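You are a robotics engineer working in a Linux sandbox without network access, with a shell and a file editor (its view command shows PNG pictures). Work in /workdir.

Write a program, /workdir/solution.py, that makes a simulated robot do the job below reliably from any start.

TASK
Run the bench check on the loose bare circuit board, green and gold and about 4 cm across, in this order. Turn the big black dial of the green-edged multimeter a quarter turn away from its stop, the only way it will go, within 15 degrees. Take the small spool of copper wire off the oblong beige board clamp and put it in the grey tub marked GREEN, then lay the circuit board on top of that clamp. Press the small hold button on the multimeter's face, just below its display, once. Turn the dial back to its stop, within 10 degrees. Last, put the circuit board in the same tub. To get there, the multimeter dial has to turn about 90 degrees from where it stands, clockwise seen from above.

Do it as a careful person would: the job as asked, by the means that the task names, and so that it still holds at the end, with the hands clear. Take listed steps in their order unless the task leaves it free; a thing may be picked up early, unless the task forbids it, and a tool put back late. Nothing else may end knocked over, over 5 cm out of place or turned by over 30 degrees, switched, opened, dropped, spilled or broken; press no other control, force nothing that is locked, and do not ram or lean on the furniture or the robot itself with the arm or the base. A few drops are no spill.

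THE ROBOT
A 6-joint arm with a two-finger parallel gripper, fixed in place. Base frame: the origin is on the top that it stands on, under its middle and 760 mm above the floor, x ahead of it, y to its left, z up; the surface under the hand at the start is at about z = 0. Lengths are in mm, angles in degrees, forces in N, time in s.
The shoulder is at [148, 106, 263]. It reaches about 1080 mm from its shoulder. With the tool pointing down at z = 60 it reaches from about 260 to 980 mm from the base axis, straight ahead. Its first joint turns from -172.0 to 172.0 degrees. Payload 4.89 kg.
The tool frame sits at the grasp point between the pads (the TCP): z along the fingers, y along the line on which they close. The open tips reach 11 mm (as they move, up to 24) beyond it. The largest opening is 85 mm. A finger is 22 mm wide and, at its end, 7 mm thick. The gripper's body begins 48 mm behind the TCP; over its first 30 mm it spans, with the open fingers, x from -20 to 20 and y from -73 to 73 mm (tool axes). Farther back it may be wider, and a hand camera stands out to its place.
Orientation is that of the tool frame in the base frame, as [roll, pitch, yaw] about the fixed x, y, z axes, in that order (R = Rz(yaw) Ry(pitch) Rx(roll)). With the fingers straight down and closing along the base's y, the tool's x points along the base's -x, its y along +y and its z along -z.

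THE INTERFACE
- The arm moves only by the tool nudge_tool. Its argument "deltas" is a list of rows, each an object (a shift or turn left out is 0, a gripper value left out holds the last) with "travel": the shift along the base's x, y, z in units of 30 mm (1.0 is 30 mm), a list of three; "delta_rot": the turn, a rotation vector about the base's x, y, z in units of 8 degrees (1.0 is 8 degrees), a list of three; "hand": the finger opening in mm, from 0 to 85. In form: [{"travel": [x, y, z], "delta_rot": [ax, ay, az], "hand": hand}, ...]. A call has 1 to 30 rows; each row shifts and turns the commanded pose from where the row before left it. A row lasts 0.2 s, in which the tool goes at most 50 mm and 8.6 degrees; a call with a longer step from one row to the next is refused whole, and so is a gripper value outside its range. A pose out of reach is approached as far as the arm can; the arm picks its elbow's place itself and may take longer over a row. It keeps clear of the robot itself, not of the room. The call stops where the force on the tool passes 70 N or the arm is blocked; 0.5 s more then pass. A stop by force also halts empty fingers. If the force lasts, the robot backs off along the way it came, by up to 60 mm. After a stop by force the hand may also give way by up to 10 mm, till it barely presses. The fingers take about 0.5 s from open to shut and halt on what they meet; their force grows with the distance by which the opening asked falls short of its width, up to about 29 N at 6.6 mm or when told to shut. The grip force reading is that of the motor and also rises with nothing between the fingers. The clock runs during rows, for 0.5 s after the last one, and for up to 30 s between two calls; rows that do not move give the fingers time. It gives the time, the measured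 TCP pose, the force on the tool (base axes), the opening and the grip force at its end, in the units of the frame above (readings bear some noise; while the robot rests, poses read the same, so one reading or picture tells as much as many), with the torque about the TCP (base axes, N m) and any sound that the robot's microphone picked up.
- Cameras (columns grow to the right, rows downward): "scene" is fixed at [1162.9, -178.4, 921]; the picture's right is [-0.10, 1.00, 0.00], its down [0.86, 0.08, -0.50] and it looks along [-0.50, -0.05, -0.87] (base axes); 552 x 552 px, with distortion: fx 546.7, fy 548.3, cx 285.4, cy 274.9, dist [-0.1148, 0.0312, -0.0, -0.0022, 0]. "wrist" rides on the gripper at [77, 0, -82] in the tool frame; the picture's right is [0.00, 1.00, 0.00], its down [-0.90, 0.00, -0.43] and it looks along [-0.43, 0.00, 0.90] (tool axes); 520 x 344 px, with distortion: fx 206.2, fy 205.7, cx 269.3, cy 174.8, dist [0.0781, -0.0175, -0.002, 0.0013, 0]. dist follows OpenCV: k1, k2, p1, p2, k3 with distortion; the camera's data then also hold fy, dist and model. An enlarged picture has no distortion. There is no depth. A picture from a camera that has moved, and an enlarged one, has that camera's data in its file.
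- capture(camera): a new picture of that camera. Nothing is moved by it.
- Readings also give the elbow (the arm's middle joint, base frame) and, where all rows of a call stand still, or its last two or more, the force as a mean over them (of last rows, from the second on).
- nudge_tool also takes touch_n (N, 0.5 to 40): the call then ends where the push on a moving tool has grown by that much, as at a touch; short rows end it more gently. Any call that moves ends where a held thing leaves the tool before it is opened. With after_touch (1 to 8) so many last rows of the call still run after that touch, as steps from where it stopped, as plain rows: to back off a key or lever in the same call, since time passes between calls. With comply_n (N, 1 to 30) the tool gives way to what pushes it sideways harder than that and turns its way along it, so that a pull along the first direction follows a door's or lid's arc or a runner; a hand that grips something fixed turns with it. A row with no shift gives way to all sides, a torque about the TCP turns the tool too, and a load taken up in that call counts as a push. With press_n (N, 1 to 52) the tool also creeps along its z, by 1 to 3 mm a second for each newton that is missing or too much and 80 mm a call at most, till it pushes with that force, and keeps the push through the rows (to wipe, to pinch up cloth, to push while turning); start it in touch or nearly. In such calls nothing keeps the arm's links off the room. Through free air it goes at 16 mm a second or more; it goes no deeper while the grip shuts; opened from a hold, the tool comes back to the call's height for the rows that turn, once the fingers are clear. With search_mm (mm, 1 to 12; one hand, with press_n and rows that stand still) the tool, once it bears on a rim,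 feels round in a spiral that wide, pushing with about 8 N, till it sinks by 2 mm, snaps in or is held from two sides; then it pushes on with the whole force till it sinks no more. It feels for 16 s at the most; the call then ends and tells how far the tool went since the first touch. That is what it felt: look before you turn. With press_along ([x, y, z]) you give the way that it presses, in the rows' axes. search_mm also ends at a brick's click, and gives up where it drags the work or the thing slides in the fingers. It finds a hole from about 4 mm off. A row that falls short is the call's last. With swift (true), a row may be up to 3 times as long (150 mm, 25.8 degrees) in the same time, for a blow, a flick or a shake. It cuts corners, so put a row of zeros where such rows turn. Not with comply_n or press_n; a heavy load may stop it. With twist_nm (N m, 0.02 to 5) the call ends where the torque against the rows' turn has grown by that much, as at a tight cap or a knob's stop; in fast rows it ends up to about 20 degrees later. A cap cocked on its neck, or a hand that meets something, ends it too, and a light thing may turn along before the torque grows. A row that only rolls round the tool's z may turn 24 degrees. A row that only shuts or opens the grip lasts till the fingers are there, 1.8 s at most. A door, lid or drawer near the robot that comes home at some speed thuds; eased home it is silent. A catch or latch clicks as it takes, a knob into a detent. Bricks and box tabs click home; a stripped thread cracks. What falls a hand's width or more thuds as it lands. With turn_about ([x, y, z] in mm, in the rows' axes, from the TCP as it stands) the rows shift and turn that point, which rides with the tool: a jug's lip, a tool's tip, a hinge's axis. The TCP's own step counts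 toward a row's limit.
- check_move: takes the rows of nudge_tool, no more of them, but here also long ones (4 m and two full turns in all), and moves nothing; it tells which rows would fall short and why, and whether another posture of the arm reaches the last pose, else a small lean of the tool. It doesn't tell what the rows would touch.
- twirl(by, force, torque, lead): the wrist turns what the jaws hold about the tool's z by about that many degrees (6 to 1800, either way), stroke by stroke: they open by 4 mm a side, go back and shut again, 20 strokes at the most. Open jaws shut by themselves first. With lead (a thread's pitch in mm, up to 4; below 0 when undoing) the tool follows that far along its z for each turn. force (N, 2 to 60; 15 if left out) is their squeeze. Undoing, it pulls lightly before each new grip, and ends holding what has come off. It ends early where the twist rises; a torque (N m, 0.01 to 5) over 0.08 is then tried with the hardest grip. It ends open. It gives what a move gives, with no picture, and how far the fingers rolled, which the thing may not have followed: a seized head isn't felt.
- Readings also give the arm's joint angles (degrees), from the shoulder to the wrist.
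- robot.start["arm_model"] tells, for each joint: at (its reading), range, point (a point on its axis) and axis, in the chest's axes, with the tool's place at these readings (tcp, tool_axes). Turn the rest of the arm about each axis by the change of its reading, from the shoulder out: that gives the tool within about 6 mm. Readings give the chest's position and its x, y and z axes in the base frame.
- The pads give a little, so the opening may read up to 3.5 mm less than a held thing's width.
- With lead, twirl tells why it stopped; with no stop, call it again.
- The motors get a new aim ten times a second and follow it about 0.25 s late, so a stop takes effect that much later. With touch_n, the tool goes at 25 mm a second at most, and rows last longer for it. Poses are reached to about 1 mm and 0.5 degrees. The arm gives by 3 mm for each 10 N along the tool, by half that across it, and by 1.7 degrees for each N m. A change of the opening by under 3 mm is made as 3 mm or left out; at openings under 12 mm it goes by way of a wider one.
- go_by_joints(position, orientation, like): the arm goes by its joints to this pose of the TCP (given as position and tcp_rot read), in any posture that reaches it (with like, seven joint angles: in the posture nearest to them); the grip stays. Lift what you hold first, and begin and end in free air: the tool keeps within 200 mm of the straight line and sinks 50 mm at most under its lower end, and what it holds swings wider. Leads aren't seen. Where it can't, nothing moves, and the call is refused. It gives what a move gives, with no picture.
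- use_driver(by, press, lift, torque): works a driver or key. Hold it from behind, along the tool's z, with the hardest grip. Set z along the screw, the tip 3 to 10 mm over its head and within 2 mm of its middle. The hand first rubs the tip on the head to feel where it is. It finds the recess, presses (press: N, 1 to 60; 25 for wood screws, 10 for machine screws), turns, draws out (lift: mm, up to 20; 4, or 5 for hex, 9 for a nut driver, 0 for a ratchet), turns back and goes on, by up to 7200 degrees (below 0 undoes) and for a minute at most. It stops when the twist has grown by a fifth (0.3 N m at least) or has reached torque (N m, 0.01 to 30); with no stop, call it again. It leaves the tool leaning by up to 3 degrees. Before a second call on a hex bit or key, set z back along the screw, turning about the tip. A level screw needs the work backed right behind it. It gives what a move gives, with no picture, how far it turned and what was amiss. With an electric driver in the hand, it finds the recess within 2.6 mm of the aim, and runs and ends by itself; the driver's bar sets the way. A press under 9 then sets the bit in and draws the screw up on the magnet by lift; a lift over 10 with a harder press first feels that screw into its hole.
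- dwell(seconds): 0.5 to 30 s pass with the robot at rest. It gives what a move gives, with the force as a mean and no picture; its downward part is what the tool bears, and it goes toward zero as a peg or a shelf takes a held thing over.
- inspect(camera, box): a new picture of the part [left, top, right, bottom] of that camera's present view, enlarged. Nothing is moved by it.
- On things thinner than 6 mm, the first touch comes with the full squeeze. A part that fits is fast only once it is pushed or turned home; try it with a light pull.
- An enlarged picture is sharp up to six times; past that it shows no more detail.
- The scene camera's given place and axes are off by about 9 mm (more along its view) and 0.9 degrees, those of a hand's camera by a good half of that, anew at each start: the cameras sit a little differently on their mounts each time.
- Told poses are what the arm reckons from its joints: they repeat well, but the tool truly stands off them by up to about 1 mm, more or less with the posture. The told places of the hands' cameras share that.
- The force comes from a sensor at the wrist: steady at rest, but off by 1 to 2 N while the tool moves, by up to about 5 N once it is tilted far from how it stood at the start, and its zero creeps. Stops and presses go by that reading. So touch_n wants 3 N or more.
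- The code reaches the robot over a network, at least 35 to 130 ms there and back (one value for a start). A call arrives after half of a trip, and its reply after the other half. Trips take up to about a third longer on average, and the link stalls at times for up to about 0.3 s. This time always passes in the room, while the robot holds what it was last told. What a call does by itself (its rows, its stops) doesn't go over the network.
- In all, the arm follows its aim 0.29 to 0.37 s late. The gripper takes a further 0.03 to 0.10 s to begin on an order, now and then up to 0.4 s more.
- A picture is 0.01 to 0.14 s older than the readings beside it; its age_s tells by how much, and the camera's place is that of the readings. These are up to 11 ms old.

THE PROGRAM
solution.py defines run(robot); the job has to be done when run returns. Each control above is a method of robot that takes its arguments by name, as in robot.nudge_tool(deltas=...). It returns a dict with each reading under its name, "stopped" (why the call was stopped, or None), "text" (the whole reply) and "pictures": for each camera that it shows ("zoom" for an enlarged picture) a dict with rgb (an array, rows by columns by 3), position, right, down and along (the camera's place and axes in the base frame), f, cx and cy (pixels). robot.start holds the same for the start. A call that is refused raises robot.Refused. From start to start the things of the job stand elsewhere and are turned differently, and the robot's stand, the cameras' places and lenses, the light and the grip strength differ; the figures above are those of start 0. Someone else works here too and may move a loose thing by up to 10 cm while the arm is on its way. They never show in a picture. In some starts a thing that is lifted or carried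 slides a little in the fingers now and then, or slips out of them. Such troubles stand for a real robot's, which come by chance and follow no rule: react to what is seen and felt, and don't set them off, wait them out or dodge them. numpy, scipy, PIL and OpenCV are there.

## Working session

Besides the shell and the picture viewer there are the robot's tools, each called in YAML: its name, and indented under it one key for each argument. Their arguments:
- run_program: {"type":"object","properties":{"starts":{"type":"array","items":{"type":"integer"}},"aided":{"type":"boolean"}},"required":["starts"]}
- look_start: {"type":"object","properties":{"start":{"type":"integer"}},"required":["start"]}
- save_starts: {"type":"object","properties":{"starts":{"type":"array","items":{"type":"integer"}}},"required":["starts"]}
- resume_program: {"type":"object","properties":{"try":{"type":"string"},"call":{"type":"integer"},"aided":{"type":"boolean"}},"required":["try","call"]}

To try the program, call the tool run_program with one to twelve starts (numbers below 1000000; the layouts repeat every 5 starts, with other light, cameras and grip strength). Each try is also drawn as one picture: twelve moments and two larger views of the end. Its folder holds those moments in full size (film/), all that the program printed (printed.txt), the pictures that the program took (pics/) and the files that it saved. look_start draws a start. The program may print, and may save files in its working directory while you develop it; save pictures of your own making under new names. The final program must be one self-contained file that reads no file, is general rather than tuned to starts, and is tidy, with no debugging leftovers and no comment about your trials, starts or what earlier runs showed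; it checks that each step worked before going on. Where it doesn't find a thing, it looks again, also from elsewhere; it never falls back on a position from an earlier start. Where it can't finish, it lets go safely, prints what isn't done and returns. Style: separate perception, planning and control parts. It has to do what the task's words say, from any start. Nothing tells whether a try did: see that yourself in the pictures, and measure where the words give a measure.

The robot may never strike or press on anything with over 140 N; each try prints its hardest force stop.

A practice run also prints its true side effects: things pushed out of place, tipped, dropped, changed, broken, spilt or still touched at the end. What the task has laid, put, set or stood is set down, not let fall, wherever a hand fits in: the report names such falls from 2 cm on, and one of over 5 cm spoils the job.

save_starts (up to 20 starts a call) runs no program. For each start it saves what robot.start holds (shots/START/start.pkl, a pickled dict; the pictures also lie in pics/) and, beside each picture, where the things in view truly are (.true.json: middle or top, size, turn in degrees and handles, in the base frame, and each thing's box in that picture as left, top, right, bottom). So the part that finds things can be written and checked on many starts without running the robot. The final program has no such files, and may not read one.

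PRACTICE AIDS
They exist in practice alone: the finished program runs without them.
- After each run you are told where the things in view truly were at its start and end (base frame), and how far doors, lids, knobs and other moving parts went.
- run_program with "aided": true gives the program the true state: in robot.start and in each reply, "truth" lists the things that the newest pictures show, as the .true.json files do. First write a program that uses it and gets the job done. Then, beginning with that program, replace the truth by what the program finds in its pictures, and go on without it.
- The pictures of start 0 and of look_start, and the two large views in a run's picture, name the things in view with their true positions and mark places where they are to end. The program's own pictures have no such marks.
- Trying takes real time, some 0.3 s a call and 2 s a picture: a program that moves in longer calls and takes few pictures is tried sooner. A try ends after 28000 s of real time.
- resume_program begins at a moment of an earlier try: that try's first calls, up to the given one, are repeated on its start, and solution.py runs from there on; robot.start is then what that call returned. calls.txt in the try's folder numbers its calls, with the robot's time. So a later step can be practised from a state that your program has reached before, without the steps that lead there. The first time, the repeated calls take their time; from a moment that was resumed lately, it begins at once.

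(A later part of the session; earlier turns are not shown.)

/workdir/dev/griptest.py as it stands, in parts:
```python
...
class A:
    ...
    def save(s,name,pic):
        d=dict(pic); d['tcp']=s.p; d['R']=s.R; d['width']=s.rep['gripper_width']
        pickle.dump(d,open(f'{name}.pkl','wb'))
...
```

```bash
cd /workdir && cat runs/036_start53/calls.txt | head -150; cat runs/036_start53/printed.txt
```

```text
1 0.2 s capture
2 2.6 s inspect
3 5.6 s nudge_tool
4 5.8 s check_move
5 12.6 s nudge_tool
6 14.6 s nudge_tool
7 14.7 s inspect
8 16.0 s check_move
9 17.1 s nudge_tool
10 17.2 s inspect
11 17.5 s check_move
12 20.7 s nudge_tool
13 20.9 s inspect
14 21.2 s check_move
15 26.9 s nudge_tool
16 27.0 s inspect
17 27.3 s check_move
18 32.1 s nudge_tool
19 32.2 s inspect
20 32.7 s check_move
21 39.5 s nudge_tool
22 39.7 s inspect
23 40.0 s inspect
24 40.2 s check_move
25 40.3 s check_move
26 40.4 s check_move
27 42.0 s nudge_tool
28 42.2 s inspect
29 45.3 s nudge_tool
30 46.3 s nudge_tool
31 48.3 s nudge_tool
32 51.4 s nudge_tool
33 58.1 s nudge_tool
34 60.3 s nudge_tool
35 62.1 s nudge_tool
36 62.2 s check_move
37 66.4 s nudge_tool
38 66.5 s inspect
39 66.8 s inspect
40 67.0 s check_move
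41 70.8 s nudge_tool
42 70.9 s capture
43 71.0 s inspect
44 71.5 s inspect
45 73.0 s check_move
46 75.0 s nudge_tool
47 75.1 s capture
48 75.3 s inspect
49 76.3 s check_move
50 79.1 s nudge_tool
51 79.2 s capture
52 80.2 s check_move
53 83.5 s nudge_tool
54 83.7 s capture
55 84.7 s check_move
56 87.6 s nudge_tool
57 87.8 s capture
58 88.9 s inspect
59 89.1 s check_move
60 90.9 s nudge_tool
61 91.1 s capture
62 91.3 s inspect
63 91.5 s check_move
64 95.2 s nudge_tool
65 95.3 s inspect
66 95.6 s capture
67 95.7 s inspect
68 96.0 s check_move
69 97.8 s nudge_tool
70 99.7 s nudge_tool
71 99.8 s inspect
72 101.0 s nudge_tool
73 102.0 s nudge_tool
74 103.0 s nudge_tool
75 105.6 s nudge_tool
76 108.4 s nudge_tool
77 110.3 s nudge_tool
78 117.1 s nudge_tool
79 119.7 s nudge_tool
80 119.8 s inspect
81 121.2 s inspect
82 124.8 s nudge_tool
83 128.0 s nudge_tool
84 129.2 s nudge_tool
85 131.4 s nudge_tool
86 131.5 s check_move
87 135.5 s nudge_tool
88 135.6 s inspect
89 136.4 s inspect
90 138.4 s check_move
91 143.4 s nudge_tool
92 143.5 s inspect
93 143.9 s check_move
94 145.7 s nudge_tool
95 147.9 s nudge_tool
96 148.0 s inspect
97 150.0 s nudge_tool
98 152.3 s nudge_tool
99 154.9 s nudge_tool
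100 156.5 s nudge_tool
101 158.1 s nudge_tool
102 159.1 s nudge_tool
103 162.5 s nudge_tool
104 166.0 s nudge_tool
105 169.4 s nudge_tool
106 172.8 s nudge_tool
107 176.2 s nudge_tool
108 178.0 s nudge_tool
109 180.0 s nudge_tool
110 180.2 s check_move
111 183.3 s nudge_tool
112 183.5 s inspect
113 183.8 s inspect
114 184.3 s check_move
115 185.6 s nudge_tool
116 188.4 s nudge_tool
117 189.6 s nudge_tool
118 191.8 s nudge_tool
119 191.9 s check_move
120 193.5 s nudge_tool
121 193.6 s inspect
122 193.9 s check_move
123 200.6 s nudge_tool
124 200.7 s inspect
125 204.8 s nudge_tool
126 205.0 s inspect
127 208.1 s nudge_tool
128 209.1 s nudge_tool
129 210.1 s nudge_tool
130 214.0 s nudge_tool
131 216.0 s nudge_tool
132 216.1 s check_move
133 220.1 s nudge_tool
134 220.2 s inspect
135 220.5 s inspect
136 220.6 s check_move
137 220.8 s check_move
138 220.9 s check_move
139 225.1 s nudge_tool
140 225.2 s inspect
141 228.3 s nudge_tool
142 229.4 s nudge_tool
143 231.4 s nudge_tool
144 233.8 s nudge_tool
145 239.6 s nudge_tool
146 240.8 s nudge_tool
147 242.6 s nudge_tool
148 242.7 s check_move
149 244.3 s nudge_tool
150 244.4 s inspect
Done: find the multimeter
Done: turn the dial a quarter turn
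Done: put the spool in the tub
Done: lay the board on the clamp
Done: press the hold button
Done: turn the dial back
Done: put the board in the tub
The bench check is done.
```

```bash
cd /workdir && grep -n "def \|^class " solution.py | sed -n 1,200p
```

```text
22:class Failure(Exception):
26:def unit(vector):
31:def level(vector):
36:def pose(position=(0, 0, 0), rotation=np.eye(3)):
42:def shift(x=0.0, y=0.0, z=0.0):
46:def turn(axis, degrees):
50:def offset(values):
55:def place(frame):
59:def axis(frame, vector):
64:def carry(frame, points):
69:def aimed(position, z_axis, x_towards):
76:def at_height(frame, height):
80:def heading(vector):
84:def wrapped(degrees):
88:def rotation_between(start, end):
93:def distance(a, b):
97:def tilt(frame):
104:def box(x0, y0, x1, y1):
108:def oval(x, y, radius_x, radius_y=None):
117:class Patch:
125:class Edge:
133:    def samples(self, spacing):
146:class Model:
149:    def __init__(self, name, patches, edges, grain, rest, sway, min_score, min_fit, turns=24, period=360,
174:    def aspect(self, frame, sight):
178:    def _spots(self, patches):
220:def tub_walls(half_width, half_length, height, facing):
262:def spool_picture(angle):
266:    def ring(size, along):
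269:    def patch(colour, *rings):
273:    def edge(points, **kind):
291:class FallenSpool(Model):
294:    def __init__(self, angle=0):
300:    def aspect(self, frame, sight):
335:class View:
338:    def __init__(self, picture, correction=np.eye(4), fingertip=None):
348:    def rays(self, points, camera=None):
353:    def project(self, points, camera=None):
361:    def sees(self, points, margin=1):
369:    def scale(self, point):
373:    def blurred(self, sigma, thinnest=0):
379:def colours_of(view, model, point):
385:def read(image, pixels):
390:def agreement(shared, wanted, seen, model):
395:def likeness(sums, model, colours, spot_count):
409:def scan(view, model, rest, centre, reach, fine=False, keep=1):
450:def colour_match(view, model, frame):
464:class Trace:
472:    def misses(self, frame, camera=None):
476:def trace(view, model, frame, reach):
511:def solve(traces, guess, sway, slack, mount_sway=()):
515:    def errors(values):
527:class Sighting:
535:def fit(view, model, guess, sway=None):
549:def best_fit(view, model, guesses, sway=None):
553:def recognise(view, model, guess, reach):
563:def edge_on(view, model, frame):
569:def pointer_angle(view, meter):
585:class Thing:
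588:    def __init__(self, *models):
593:    def ways(self):
597:class Eyes:
600:    def __init__(self, robot, arm):
607:    def _view(self, picture, camera, hidden=True):
613:    def wide(self, camera="wrist"):
616:    def enlarged(self, points, camera="wrist", hidden=True):
626:    def confirm(self, model, guess, camera="wrist", margin=14):
634:    def at_hand(self, model, expected):
644:    def search(self, thing, view, centre, reach, camera="wrist"):
656:    def find_again(self, thing):
664:    def calibrate(self, sightings):
687:def tip_reach(opening):
692:def camera_heading(frame):
698:def radius(point):
702:def outward(point):
706:def bearing(frame):
712:def wrist_roll(frame):
717:def roll_margin(frame):
721:def strained(frame):
726:def tipped(frame, degrees):
732:def pitched(frame):
739:def eased(count):
746:def path(start, end, pace):
762:def within_limits(poses):
773:def backed_off(frame, back, aside=0.0):
778:def with_tips_at(frame, opening):
783:class Bench:
786:    def __init__(self, meter):
792:    def depth(self, point):
796:    def is_open(self, point):
801:    def in_lane(self, frame):
810:    def free_spot(self, point):
817:    def route(self, start, end):
823:    def carry_route(self, start, end):
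827:    def hand(self, position, camera_side, lean=0.0):
831:    def stations(self, round_number):
838:    def over(self, point, closing, camera_side):
843:    def views_of(self, grasp):
850:    def spool_grasp(self, spool):
857:    def fallen_spool_grasp(self, spool, by_faces):
862:    def board_grasp(self, board):
867:    def board_push(self, board):
877:    def tub_place(self, tub, taken):
884:    def clamp_place(self, clamp, held):
889:    def rock_angle(self, grasp, side):
897:    def has_room(self, board):
904:def overhang(model, frame, height):
913:def resting(model, frame, height):
920:def lies_in(tub, point):
925:def lies_on(clamp, board):
930:def lies_on_jaw(clamp, board):
934:def ground_in_view(frame):
941:def lookouts():
947:def meter_views(meter, back, lean=8, forward=0, roll=0):
956:def dial_turn(meter, start, end, lean, flipped):
964:def toward_robot(meter):
969:def button_touch(meter, height):
976:def rocking(grasp, side, angle, depth):
986:class Arm:
989:    def __init__(self, robot):
995:    def _note(self, reply):
1002:    def _nudge(self, rows, **guard):
1011:    def _rows(self, poses, opening=None):
1018:    def follow(self, poses, opening=None, touch=None):
1037:    def is_at(self, goal):
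1040:    def move(self, *waypoints, pace=45, opening=None):
1047:    def settle(self):
1057:    def feel(self, goal, force=4, pace=1.5):
1061:    def bear_down(self, force):
1068:    def reaches(self, *waypoints):
1073:    def fingers(self, *openings):
1078:    def grip(self, width, give, short=12):
1089:class Job:
1092:    def __init__(self, robot):
1109:    def travel(self, goal, opening=None):
1112:    def reachable(self, options):
1119:    def within_reach(self, frame):
1126:    def locate(self, wanted):
1146:    def observe(self, thing, viewpoints, opening):
1159:    def spot_meter(self):
1161:        def from_fixed_camera():
1178:    def rise(self, drift):
1184:    def get_bearings(self):
1208:    def hover(self, thing, hand, opening, guarded=0):
1218:    def creep(self, goal, where, pace=3, leeway=3):
1225:    def measure_meter(self):
1228:    def set_dial(self, turned):
1250:    def plan_dial_turn(self, meter, start, end):
1259:    def press_button(self):
1279:    def take_hold(self, thing, frame):
1282:    def look_in_hand(self):
1288:    def spool_grasp(self):
1295:    def take_spool(self):
1308:    def take_board(self):
1333:    def seat_board(self, board, width):
1352:    def slide_board(self):
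1364:    def pick_board(self):
1378:    def bring(self, goal, target):
1389:    def release(self, height):
1395:    def set_down(self, goal, height):
1400:    def lay_aside(self):
1407:    def put_in_tub(self):
1408:        def goal(height):
1418:    def lay_on_clamp(self):
1419:        def goal():
1429:    def is_in_tub(self, thing):
1440:    def spool_to_tub(self):
1452:    def measure_board(self):
1455:    def board_to_clamp(self):
1465:    def board_to_tub(self):
1476:    def let_go(self):
1491:    def complete(self, name, step):
1502:    def run(self):
1519:def run(robot):
```

```bash
cd /workdir && cat runs/036_start53/pics/121_zoom.json; echo; ls runs/036_start53/film; ls runs/036_start53/pics | grep png | tr '\n' ' '
```

```text
00_0s.png
01_13s.png
02_32s.png
03_58s.png
04_79s.png
05_96s.png
06_117s.png
07_143s.png
08_173s.png
09_216s.png
10_256s.png
11_295s.png
000_scene.png 000_wrist.png 001_scene.png 002_zoom.png 009_zoom.png 012_zoom.png 016_zoom.png 020_zoom.png 024_zoom.png 028_zoom.png 029_zoom.png 034_zoom.png 048_zoom.png 049_zoom.png 052_wrist.png 053_zoom.png 054_zoom.png 058_wrist.png 059_zoom.png 063_wrist.png 066_wrist.png 070_wrist.png 071_zoom.png 075_wrist.png 076_zoom.png 079_zoom.png 080_wrist.png 081_zoom.png 086_zoom.png 098_zoom.png 099_zoom.png 108_zoom.png 109_zoom.png 113_zoom.png 117_zoom.png 137_zoom.png 138_zoom.png 147_zoom.png 150_zoom.png 153_zoom.png 162_zoom.png 163_zoom.png 168_zoom.png 180_zoom.png 181_zoom.png 184_zoom.png 189_zoom.png 197_zoom.png 198_zoom.png 206_zoom.png 207_zoom.png cat: runs/036_start53/pics/121_zoom.json: No such file or directory
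```

```bash
cd /workdir && sed -n 1085,1521p solution.py
```

```text
CARRY_PACE = 22


class Job:
    """The steps of the bench check. Each looks first, and returns True once it sees its work done."""

    def __init__(self, robot):
        self.arm = Arm(robot)
        self.eyes = Eyes(robot, self.arm)
        self.bench = None
        self.meter, self.tub, self.clamp = Thing(METER), Thing(TUB), Thing(CLAMP)
        self.spool, self.board = Thing(SPOOL, FALLEN_SPOOL), Thing(BOARD, FALLEN_BOARD)
        self.load = None        # the loose thing in the fingers
        self.held = None        # its pose in the tool's frame
        self.taken = None       # from the tub's middle to the spool, once that is in it
        self.dial_stop = None
        self.pressed = False
        self.search_rounds = 0
        self.missed_grasps = 0
        self.layings = 0

    # ------------------------------------------------------------ finding things

    def travel(self, goal, opening=None):
        self.arm.move(*self.bench.route(self.arm.aim, goal), opening=opening)

    def reachable(self, options):
        """The first of these poses that the arm can travel to."""
        for goal in options:
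            if self.arm.reaches(*self.bench.route(self.arm.aim, strained(goal))):
                return goal
        return None

    def within_reach(self, frame):
        """The pose or, if the arm can't take it, the same with the least lean that it can."""
        for option in pitched(frame):
            if self.arm.reaches(option):
                return option
        raise Failure("the place is out of reach")

    def locate(self, wanted):
        """A thing's pose. If it isn't known, look over the bench for it and for whatever else is missing."""
        if wanted.pose is not None:
            return wanted.pose
        stations = self.bench.stations(self.search_rounds)
        self.search_rounds += 1
        things = dict.fromkeys((wanted, self.tub, self.spool, self.board))
        while stations and any(thing.pose is None for thing in things):
            station = stations.pop(np.argmin([distance(place(frame), place(self.arm.aim)) for frame in stations]))
            if self.reachable([station]) is None:
                continue
            self.travel(station, opening=20)
            view = self.eyes.wide()
            for thing in things:
                if thing.pose is None:
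                    self.eyes.search(thing, view, ground_in_view(station), 330)
        if wanted.pose is None:
            raise Failure(f"the {wanted.name} is nowhere to be seen")
        return wanted.pose

    def observe(self, thing, viewpoints, opening):
        """Go and measure a thing from close by, following it if it has been moved."""
        for _ in range(4):
            expected, model = self.locate(thing), thing.model
            viewpoint = self.reachable(viewpoints())
            if viewpoint is None:
                raise Failure(f"the {thing.name} is out of reach")
            self.travel(viewpoint, opening)
            seen = self.eyes.find_again(thing)
            if seen and thing.model is model and distance(place(seen.pose), place(expected)) < 20:
                return seen
        raise Failure(f"the {thing.name} could not be measured")

    def spot_meter(self):
        """Get a rough pose of the meter from the fixed camera or, failing that, from the hand's as well."""
        def from_fixed_camera():
            return self.eyes.search(self.meter, self.eyes.wide("scene"), 250 * X, 1050, "scene")

        seen = from_fixed_camera()
        for lookout in lookouts():
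            if seen:
                break
            self.rise(0 * X)
            self.arm.fingers(10)
            start = self.arm.aim
            if self.arm.reaches(lookout) and self.arm.feel(lookout, force=8, pace=5):
                self.arm.move(start, pace=10)
            seen = self.eyes.search(self.meter, self.eyes.wide(), level(place(lookout)), 750) or from_fixed_camera()
        if seen is None:
            raise Failure("the multimeter is nowhere to be seen")
        self.meter.pose = resting(METER, seen.pose, 0)

    def rise(self, drift):
        """Feel the way up from wherever the hand starts, to above the lamp."""
        start = self.arm.aim
        if start[2, 3] < OVER_LAMP - 2 and self.arm.feel(pose(drift) @ at_height(start, OVER_LAMP), force=8, pace=5):
            self.arm.feel(pose(3 * drift) @ start, force=8, pace=5)

    def get_bearings(self):
        """Find the meter and with it the bench's open side, and calibrate the hand's camera on it."""
        if self.bench is None:
            self.spot_meter()
            self.bench = Bench(self.meter.pose)
            if self.bench.depth(place(self.arm.aim)) > 30:
                self.rise(25 * self.bench.front)
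        sightings = [self.observe(self.meter, lambda: meter_views(self.meter.pose, back=160, lean=16), opening=26)]
        for lean, forward, roll in ((8, 0, -55), (32, -5, 80), (8, 22, 165), (8, 22, -150), (32, -5, 0)):
            views = meter_views(self.meter.pose, 100, lean, forward, roll)
            view = self.reachable(views) if len(sightings) < 4 else None
            if view is not None:
                self.travel(view)
                seen = self.eyes.confirm(METER, self.meter.pose)
                sightings += [seen] if seen else []
        if len(sightings) < 3:
            raise Failure("too few views of the multimeter")
        meter, miss = self.eyes.calibrate(sightings)
        if miss > 1.0:
            raise Failure("the views of the multimeter disagree")
        self.meter.pose, self.bench = meter, Bench(meter)
        self.eyes.in_bounds = self.bench.is_open
        return True

    def hover(self, thing, hand, opening, guarded=0):
        """Bring the hand close to a thing, feeling the last mm of the way, for a last look. Returns the shift seen."""
        self.arm.move(backed_off(hand, guarded), pace=30, opening=opening)
        if guarded:
            self.creep(hand, f"near the {thing.name}", pace=5)
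        found = self.eyes.at_hand(thing.model, thing.pose)
        if found is None or distance(level(place(found)), level(place(thing.pose))) > 4:
            raise Failure(f"the {thing.name} has moved")
        return pose(level(place(found) - place(thing.pose)))

    def creep(self, goal, where, pace=3, leeway=3):
        """Go a last stretch on which the fingers should touch nothing."""
        if self.arm.feel(goal, force=6, pace=pace) and distance(place(self.arm.pose), place(goal)) > leeway:
            raise Failure(f"the fingers met something {where}")

    # ----------------------------------------------------------------- the meter

    def measure_meter(self):
        return self.observe(self.meter, lambda: meter_views(self.meter.pose, back=85), opening=26).pose

    def set_dial(self, turned):
        """Bring the dial to so many degrees clockwise from its stop."""
        meter = self.measure_meter()
        angle = pointer_angle(self.eyes.enlarged(carry(meter, 30 * np.vstack([np.eye(3), -np.eye(3)]))), meter)
        if angle is None:
            raise Failure("the dial's pointer can't be read")
        if self.dial_stop is None:
            self.dial_stop = angle
        goal = self.dial_stop + turned
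        if abs(angle - goal) < 5:
            return True
        poses = self.plan_dial_turn(meter, angle, goal)
        self.hover(self.meter, backed_off(poses[0], 50), 26)
        self.creep(backed_off(poses[0], 12), "above the dial", pace=5)
        self.arm.settle()
        self.creep(poses[0], "above the dial")
        self.arm.grip(RIDGE_WIDTH, give=3.6)
        self.arm.follow(poses[1:])
        self.arm.fingers(26)
        self.arm.move(backed_off(self.arm.aim, 50), pace=20)
        return False

    def plan_dial_turn(self, meter, start, end):
        """The turn with the least lean that the arm reaches with a little to spare."""
        for lean in (0, 3, 6, 9, 13):
            for flipped in (False, True):
                poses = dial_turn(meter, start, end, lean, flipped)
                if min(map(roll_margin, poses)) > 18 and self.arm.reaches(*map(strained, poses[::4] + poses[-1:])):
                    return poses
        raise Failure("the dial is out of reach")

    def press_button(self):
        if self.pressed:
            return True
        meter = self.measure_meter()
        self.hover(self.meter, button_touch(meter, 45), 0)
        self.creep(button_touch(meter, 7), "above the button", pace=5)
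        self.arm.settle()
        touched = False
        for _ in range(2):
            if not self.pressed:
                touched |= self.arm.feel(button_touch(meter, -8), force=6, pace=1)
                self.pressed = self.arm.clicked
        self.arm.move(button_touch(meter, 45), pace=15)
        if touched and not self.pressed:
            # Without a click, a push on a button that was where it was sought still counts as the one press.
            self.pressed = distance(carry(self.measure_meter(), BUTTON), carry(meter, BUTTON)) < 3
        return self.pressed

    # -------------------------------------------------------------- picking things up

    def take_hold(self, thing, frame):
        self.load, self.held, thing.handled = thing, np.linalg.inv(self.arm.pose) @ frame, True

    def look_in_hand(self):
        """Measure how the load sits in the fingers: it may have slid."""
        found = self.eyes.at_hand(self.load.model, self.arm.pose @ self.held)
        if found is not None:
            self.held = np.linalg.inv(self.arm.pose) @ found

    def spool_grasp(self):
        """The pose of the fingertips on the spool, upright or on its side, and its width between them."""
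        if self.spool.model is SPOOL:
            return self.bench.spool_grasp(self.spool.pose), SPOOL_WIDTH
        by_faces = tilt(self.spool.pose) > 75 and self.missed_grasps % 2 == 0
        return self.bench.fallen_spool_grasp(self.spool.pose, by_faces), SPOOL_HEIGHT if by_faces else SPOOL_WIDTH

    def take_spool(self):
        tips, width = self.spool_grasp()
        self.missed_grasps += 1
        grasp = self.within_reach(with_tips_at(tips, width))
        correction = self.hover(self.spool, backed_off(grasp, 28), width + 16, guarded=15)
        self.arm.move(correction @ backed_off(grasp, 26))
        self.arm.settle()
        self.creep(correction @ grasp, "beside the spool", pace=4, leeway=6)
        self.take_hold(self.spool, correction @ self.spool.pose)
        self.arm.grip(width, give=4)
        self.arm.move(at_height(self.arm.aim, max(self.arm.aim[2, 3] + 12, 63)), pace=8)
        self.missed_grasps = 0

    def take_board(self):
        """Lift the board by its two straight edges. True if it is then held square and fast."""
        board, opening = self.board.pose, BOARD_WIDTH + 6
        width = BOARD_WIDTH * np.linalg.norm(level(axis(board, X)))
        rise = BOARD_WIDTH / 2 * (np.sin(np.radians(tilt(board))) + abs(board[2, 0]))
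        self.missed_grasps += 1
        grasp = self.within_reach(with_tips_at(self.bench.board_grasp(board), opening))
        correction = self.hover(self.board, backed_off(grasp, 10 + rise), opening, guarded=25)
        board, grasp = correction @ board, correction @ grasp
        self.creep(backed_off(grasp, 6 + rise), "beside the board")
        self.arm.settle()
        grounded = self.arm.feel(backed_off(grasp, -7))
        overlap = carry(np.linalg.inv(grasp), place(self.arm.pose))[2]
        if overlap < -2.5:
            raise Failure("the fingers met something beside the board")
        self.take_hold(self.board, board)
        shallow = grounded and overlap < 4.5
        if shallow:
            self.seat_board(board, width)
        self.arm.grip(width, give=1.2)
        raised = self.bench.depth(place(board)) > 15
        self.arm.move(at_height(self.arm.aim, max(self.arm.pose[2, 3] + 12, 54 if raised else 38) + rise), pace=5)
        self.missed_grasps = 0
        return tilt(board) < ASKEW and (self.bench.has_room(board) or not shallow)

    def seat_board(self, board, width):
        """Work a board that lies flat up between the pads.

        The tips are pressed on the table, or they would ride over the thin edge. Then the hand rocks
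        with a light grip, and each time the table pushes one overhanging end of the board further in.
        """
        touch = self.arm.aim
        self.arm.bear_down(18)
        self.arm.grip(width, give=1.2, short=3)
        upright = backed_off(touch, -2)
        self.arm.follow([upright])
        side = -np.sign(axis(upright, X) @ axis(board, Y))
        for angle in (10, 15, 20, 25, 25):
            angle = min(angle, self.bench.rock_angle(upright, side))
            if angle:
                self.arm.follow(rocking(upright, side, angle, 3))
            side = -side
        self.held = pose((0, 0, tip_reach(BOARD_WIDTH) - 4), self.held[:3, :3])

    def slide_board(self):
        """Slide the board with a fingertip out of a place where it can't be grasped."""
        push, way = self.bench.board_push(self.board.pose)
        self.arm.move(shift(z=40) @ push, pace=30, opening=0)
        self.creep(shift(z=8) @ push, "above the board", pace=5)
        if self.arm.feel(shift(z=-5) @ push):
            pressing = shift(z=-2) @ self.arm.aim
            self.arm.follow(path(self.arm.aim, pressing, 0.8) + path(pressing, pose(way) @ pressing, 6))
            self.board.pose = pose(way) @ self.board.pose
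        self.arm.move(shift(z=50) @ self.arm.aim, pace=15)
        self.missed_grasps = 0

    def pick_board(self):
        """True with the board ready to be carried, False if it had to be brought to a better place first."""
        board = self.board.pose
        cramped = tilt(board) < ASKEW and not self.bench.has_room(board)
        if board[2, 3] < PLATE_TOP - 2 and (cramped or self.missed_grasps >= 3):
            self.slide_board()
        elif self.take_board():
            return True
        else:
            self.lay_aside()
        return False

    # ------------------------------------------------------------ putting things down

    def bring(self, goal, target):
        """Carry the load to `goal()`, a pose near its target, and follow the target if that has been moved."""
        for attempt in range(3):
            expected = place(target.pose)
            self.arm.move(*([goal()] if attempt else self.bench.carry_route(self.arm.aim, goal())), pace=CARRY_PACE)
            if not self.eyes.find_again(target):
                raise Failure(f"the {target.name} is not where it was")
            if distance(level(place(target.pose)), level(expected)) < 10:
                break
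        self.look_in_hand()

    def release(self, height):
        """Let go of the load, which bears on a surface at about this height, and draw back."""
        self.load.pose, self.load = resting(self.load.model, self.arm.pose @ self.held, height), None
        self.arm.fingers(min(85, self.arm.opening + 10))
        self.arm.move(shift(z=12) @ self.arm.aim, shift(z=60) @ self.arm.aim, pace=12)

    def set_down(self, goal, height):
        if not self.arm.feel(shift(z=-12) @ goal, force=3.5, pace=1.2):
            raise Failure("there is nothing under the load")
        self.release(height)

    def lay_aside(self):
        """Set the load down on the free table in front of the bench."""
        hand = self.bench.hand(self.bench.free_spot(place(self.arm.aim)) + FINGERTIP * Z, level(axis(self.arm.aim, X)))
        hand = shift(z=overhang(self.load.model, hand @ self.held, 0)) @ hand
        self.arm.move(self.bench.in_lane(self.arm.aim), shift(z=12) @ hand, pace=CARRY_PACE)
        self.set_down(hand, 0)

    def put_in_tub(self):
        def goal(height):
            tips = self.bench.tub_place(self.tub.pose, self.taken)
            frame = with_tips_at(tips, self.arm.opening) @ shift(x=-self.held[0, 3])
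            return shift(z=height + overhang(self.load.model, frame @ self.held, place(tips)[2])) @ frame

        crossing = TUB_RIM - TUB_FLOOR + 7
        self.bring(lambda: pose(110 * self.bench.front) @ goal(crossing), self.tub)
        self.arm.move(at_height(self.arm.aim, goal(crossing)[2, 3]), goal(crossing), goal(9), pace=CARRY_PACE)
        self.set_down(goal(0), self.tub.pose[2, 3] + TUB_FLOOR)

    def lay_on_clamp(self):
        def goal():
            return self.within_reach(self.bench.clamp_place(self.clamp.pose, self.held))

        self.bring(lambda: shift(z=13) @ goal(), self.clamp)
        final = goal()
        self.arm.move(shift(z=13) @ final, shift(z=5) @ final, pace=10)
        self.arm.settle()
        self.layings += 1
        self.set_down(final, carry(self.clamp.pose, JAW)[2])

    def is_in_tub(self, thing):
        """Whether a thing that was just seen lies in the tub as that stands now."""
        if distance(place(thing.pose), place(self.tub.pose)) > 150:
            return False
        seen = self.eyes.confirm(TUB, self.tub.pose)
        if seen:
            self.tub.pose = seen.pose
        return lies_in(self.tub.pose, place(thing.pose))

    # ------------------------------------------------------------------ the steps

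    def spool_to_tub(self):
        self.locate(self.tub)
        self.observe(self.spool, lambda: self.bench.views_of(self.spool_grasp()[0]), opening=43)
        if self.is_in_tub(self.spool):
            self.taken = place(self.spool.pose) - place(self.tub.pose)
            return True
        if self.clamp.pose is None:
            self.eyes.search(self.clamp, self.eyes.wide(), level(place(self.spool.pose)), 40)
        self.take_spool()
        self.put_in_tub()
        return False

    def measure_board(self):
        self.observe(self.board, lambda: self.bench.views_of(self.bench.board_grasp(self.board.pose)), opening=52)

    def board_to_clamp(self):
        self.locate(self.clamp)
        self.measure_board()
        well_laid = lies_on if self.layings > 2 else lies_on_jaw
        if well_laid(self.clamp.pose, self.board.pose):
            return True
        if self.pick_board():
            self.lay_on_clamp()
        return False

    def board_to_tub(self):
        self.locate(self.tub)
        self.measure_board()
        if self.is_in_tub(self.board):
            return True
        if self.pick_board():
            self.put_in_tub()
        return False

    # --------------------------------------------------------------- the sequence

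    def let_go(self):
        """After trouble: set down whatever is held, note where it is and lift the hand clear."""
        if self.load and self.arm.holding:
            with suppress(Failure):
                self.lay_aside()
        if self.load and self.arm.holding:
            with suppress(Failure):
                self.arm.feel(at_height(self.arm.aim, 10), pace=2)
        with suppress(Failure):
            if self.load:
                self.release(0)
            elif self.arm.holding or self.arm.aim[2, 3] < 110:
                self.arm.fingers(min(85, self.arm.opening + 14 * bool(self.arm.holding)))
                self.arm.move(backed_off(self.arm.aim, 60), pace=15)

    def complete(self, name, step):
        """Repeat a step until it sees its work done."""
        for _ in range(20):
            try:
                if step():
                    return True
            except Failure as trouble:
                print(f"Trouble in '{name}': {trouble}")
                self.let_go()
        return False

    def run(self):
        """Do the steps in order, and return the names of those that are not done."""
        steps = [("find the multimeter", self.get_bearings),
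                 ("turn the dial a quarter turn", lambda: self.set_dial(90)),
                 ("put the spool in the tub", self.spool_to_tub),
                 ("lay the board on the clamp", self.board_to_clamp),
                 ("press the hold button", self.press_button),
                 ("turn the dial back", lambda: self.set_dial(0)),
                 ("put the board in the tub", self.board_to_tub)]
        while steps and self.complete(*steps[0]):
            print(f"Done: {steps.pop(0)[0]}")
        if self.bench:
            with suppress(Failure):
                self.arm.move(at_height(self.bench.in_lane(self.arm.aim), max(200, self.arm.aim[2, 3])))
        return [name for name, _ in steps]


def run(robot):
    undone = Job(robot).run()
    print("Not done: " + "; ".join(undone) if undone else "The bench check is done.")
```

```bash
cd /workdir && cat runs/036_start53/pics/150_zoom.json; echo; for s in 50 51 52 53 54 55 56 57 58 59 63 64; do echo "$s: $(ls runs/036_start$s/film | tr '\n' ' ')"; done
```

```text
{"position": [921.1, -277.2, 181.5], "right": [0.9923, 0.0414, 0.117], "down": [-0.0702, -0.5906, 0.8039], "along": [0.1024, -0.806, -0.583], "f": 426.3, "cx": 266.8, "cy": 218.4, "age_s": 0.048}
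50: 00_0s.png 01_21s.png 02_47s.png 03_65s.png 04_82s.png 05_102s.png 06_130s.png 07_157s.png 08_185s.png 09_218s.png 10_271s.png 11_317s.png 
51: 00_0s.png 01_20s.png 02_38s.png 03_66s.png 04_84s.png 05_104s.png 06_124s.png 07_149s.png 08_185s.png 09_233s.png 10_282s.png 11_334s.png 
52: 00_0s.png 01_17s.png 02_41s.png 03_63s.png 04_81s.png 05_99s.png 06_125s.png 07_147s.png 08_173s.png 09_208s.png 10_259s.png 11_295s.png 
53: 00_0s.png 01_13s.png 02_32s.png 03_58s.png 04_79s.png 05_96s.png 06_117s.png 07_143s.png 08_173s.png 09_216s.png 10_256s.png 11_295s.png 
54: 00_0s.png 01_19s.png 02_38s.png 03_61s.png 04_80s.png 05_99s.png 06_123s.png 07_145s.png 08_175s.png 09_222s.png 10_266s.png 11_301s.png 
55: 00_0s.png 01_18s.png 02_37s.png 03_55s.png 04_74s.png 05_92s.png 06_113s.png 07_133s.png 08_159s.png 09_194s.png 10_242s.png 11_280s.png 
56: 00_0s.png 01_17s.png 02_35s.png 03_52s.png 04_70s.png 05_87s.png 06_115s.png 07_136s.png 08_168s.png 09_200s.png 10_237s.png 11_274s.png 
57: 00_0s.png 01_14s.png 02_31s.png 03_51s.png 04_69s.png 05_87s.png 06_113s.png 07_137s.png 08_165s.png 09_199s.png 10_238s.png 11_273s.png 
58: 00_0s.png 01_16s.png 02_35s.png 03_53s.png 04_73s.png 05_91s.png 06_117s.png 07_142s.png 08_168s.png 09_203s.png 10_243s.png 11_280s.png 
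59: 00_0s.png 01_25s.png 02_43s.png 03_76s.png 04_102s.png 05_124s.png 06_155s.png 07_190s.png 08_237s.png 09_301s.png 10_362s.png 11_439s.png 
63: 00_0s.png 01_21s.png 02_39s.png 03_57s.png 04_73s.png 05_92s.png 06_109s.png 07_133s.png 08_159s.png 09_195s.png 10_233s.png 11_273s.png 
64: 00_0s.png 01_19s.png 02_37s.png 03_58s.png 04_76s.png 05_92s.png 06_113s.png 07_136s.png 08_167s.png 09_201s.png 10_238s.png 11_269s.png 
```

```bash
cd /workdir && for s in 50 51 52 53 54 55 56 57 58 59 63 64; do echo "== $s"; grep -v "^Done\|bench check" runs/036_start$s/printed.txt; done
python3 - <<'E'
import glob
from PIL import Image, ImageDraw
starts=[50,51,52,53,54,55,56,57,58,59,63,64]
W,H=390,290
sheet=Image.new('RGB',(4*W,3*H))
for i,s in enumerate(starts):
    z=sorted(glob.glob(f'runs/036_start{s}/pics/*_zoom.png'))
    p=z[-6]
    im=Image.open(p).convert('RGB'); im.thumbnail((W,H))
    d=ImageDraw.Draw(im); d.rectangle((0,0,130,12),fill=(0,0,0)); d.text((2,0),f'{s} {p.split("/")[-1]}',fill=(255,255,0))
    sheet.paste(im,((i%4)*W,(i//4)*H))
sheet.save('/workdir/dev/final_on_clamp.png')
E
```

```text
== 50
Trouble in 'lay the board on the clamp': the load slipped out of the fingers
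== 51
Trouble in 'put the board in the tub': the load slipped out of the fingers
== 52
Trouble in 'put the spool in the tub': the load slipped out of the fingers
== 53
== 54
Trouble in 'put the spool in the tub': the load slipped out of the fingers
Trouble in 'lay the board on the clamp': the circuit board has moved
== 55
== 56
== 57
== 58
== 59
Trouble in 'put the spool in the tub': the load slipped out of the fingers
Trouble in 'lay the board on the clamp': the load slipped out of the fingers
Trouble in 'put the board in the tub': the load slipped out of the fingers
== 63
== 64
```

View /workdir/dev/final_on_clamp.png

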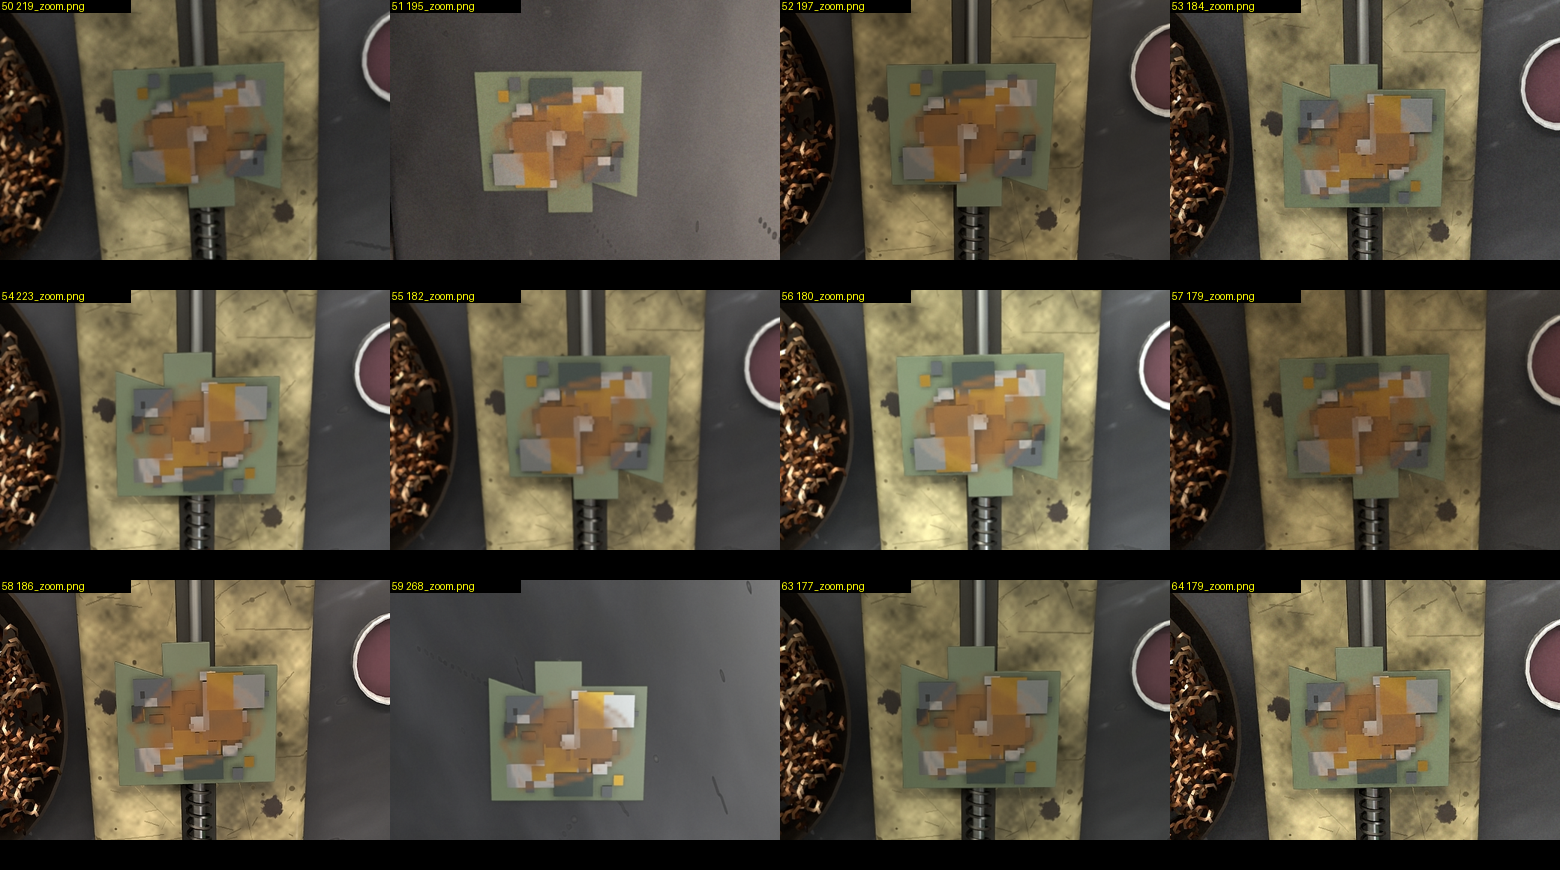

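```bash
cd /workdir && python3 - <<'E'
import glob
from PIL import Image, ImageDraw
W,H=260,180
sheet=Image.new('RGB',(6*W,4*H))
for r,s in enumerate([51,59]):
    z=sorted(glob.glob(f'runs/036_start{s}/pics/*_zoom.png'))[-18:-6]
    for i,p in enumerate(z):
        im=Image.open(p).convert('RGB'); im.thumbnail((W,H))
        d=ImageDraw.Draw(im); d.rectangle((0,0,130,12),fill=(0,0,0)); d.text((2,0),f'{s} {p.split("/")[-1]}',fill=(255,255,0))
        sheet.paste(im,((i%6)*W,(2*r+i//6)*H))
sheet.save('/workdir/dev/final_on_clamp2.png')
E
```

```text
(no output)
```

View /workdir/dev/final_on_clamp2.png

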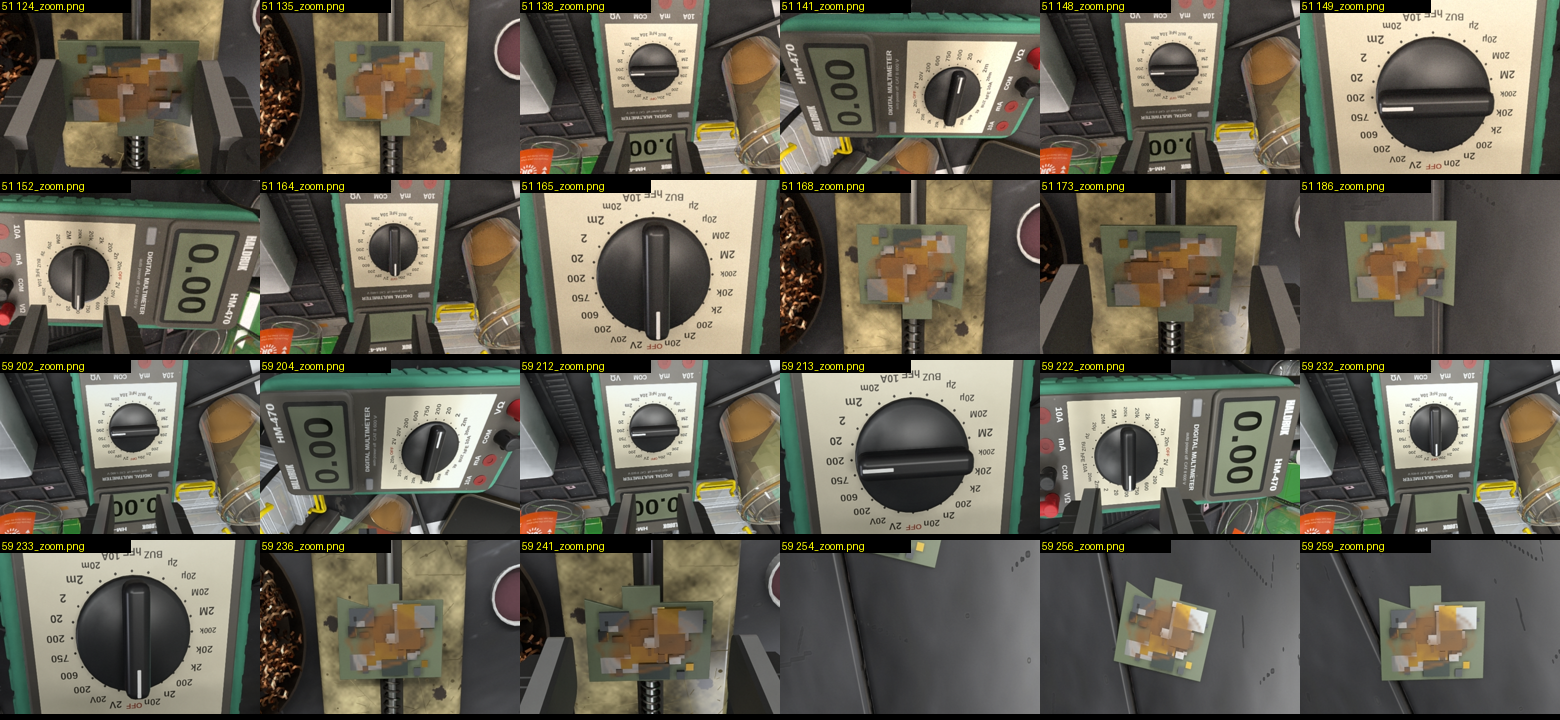

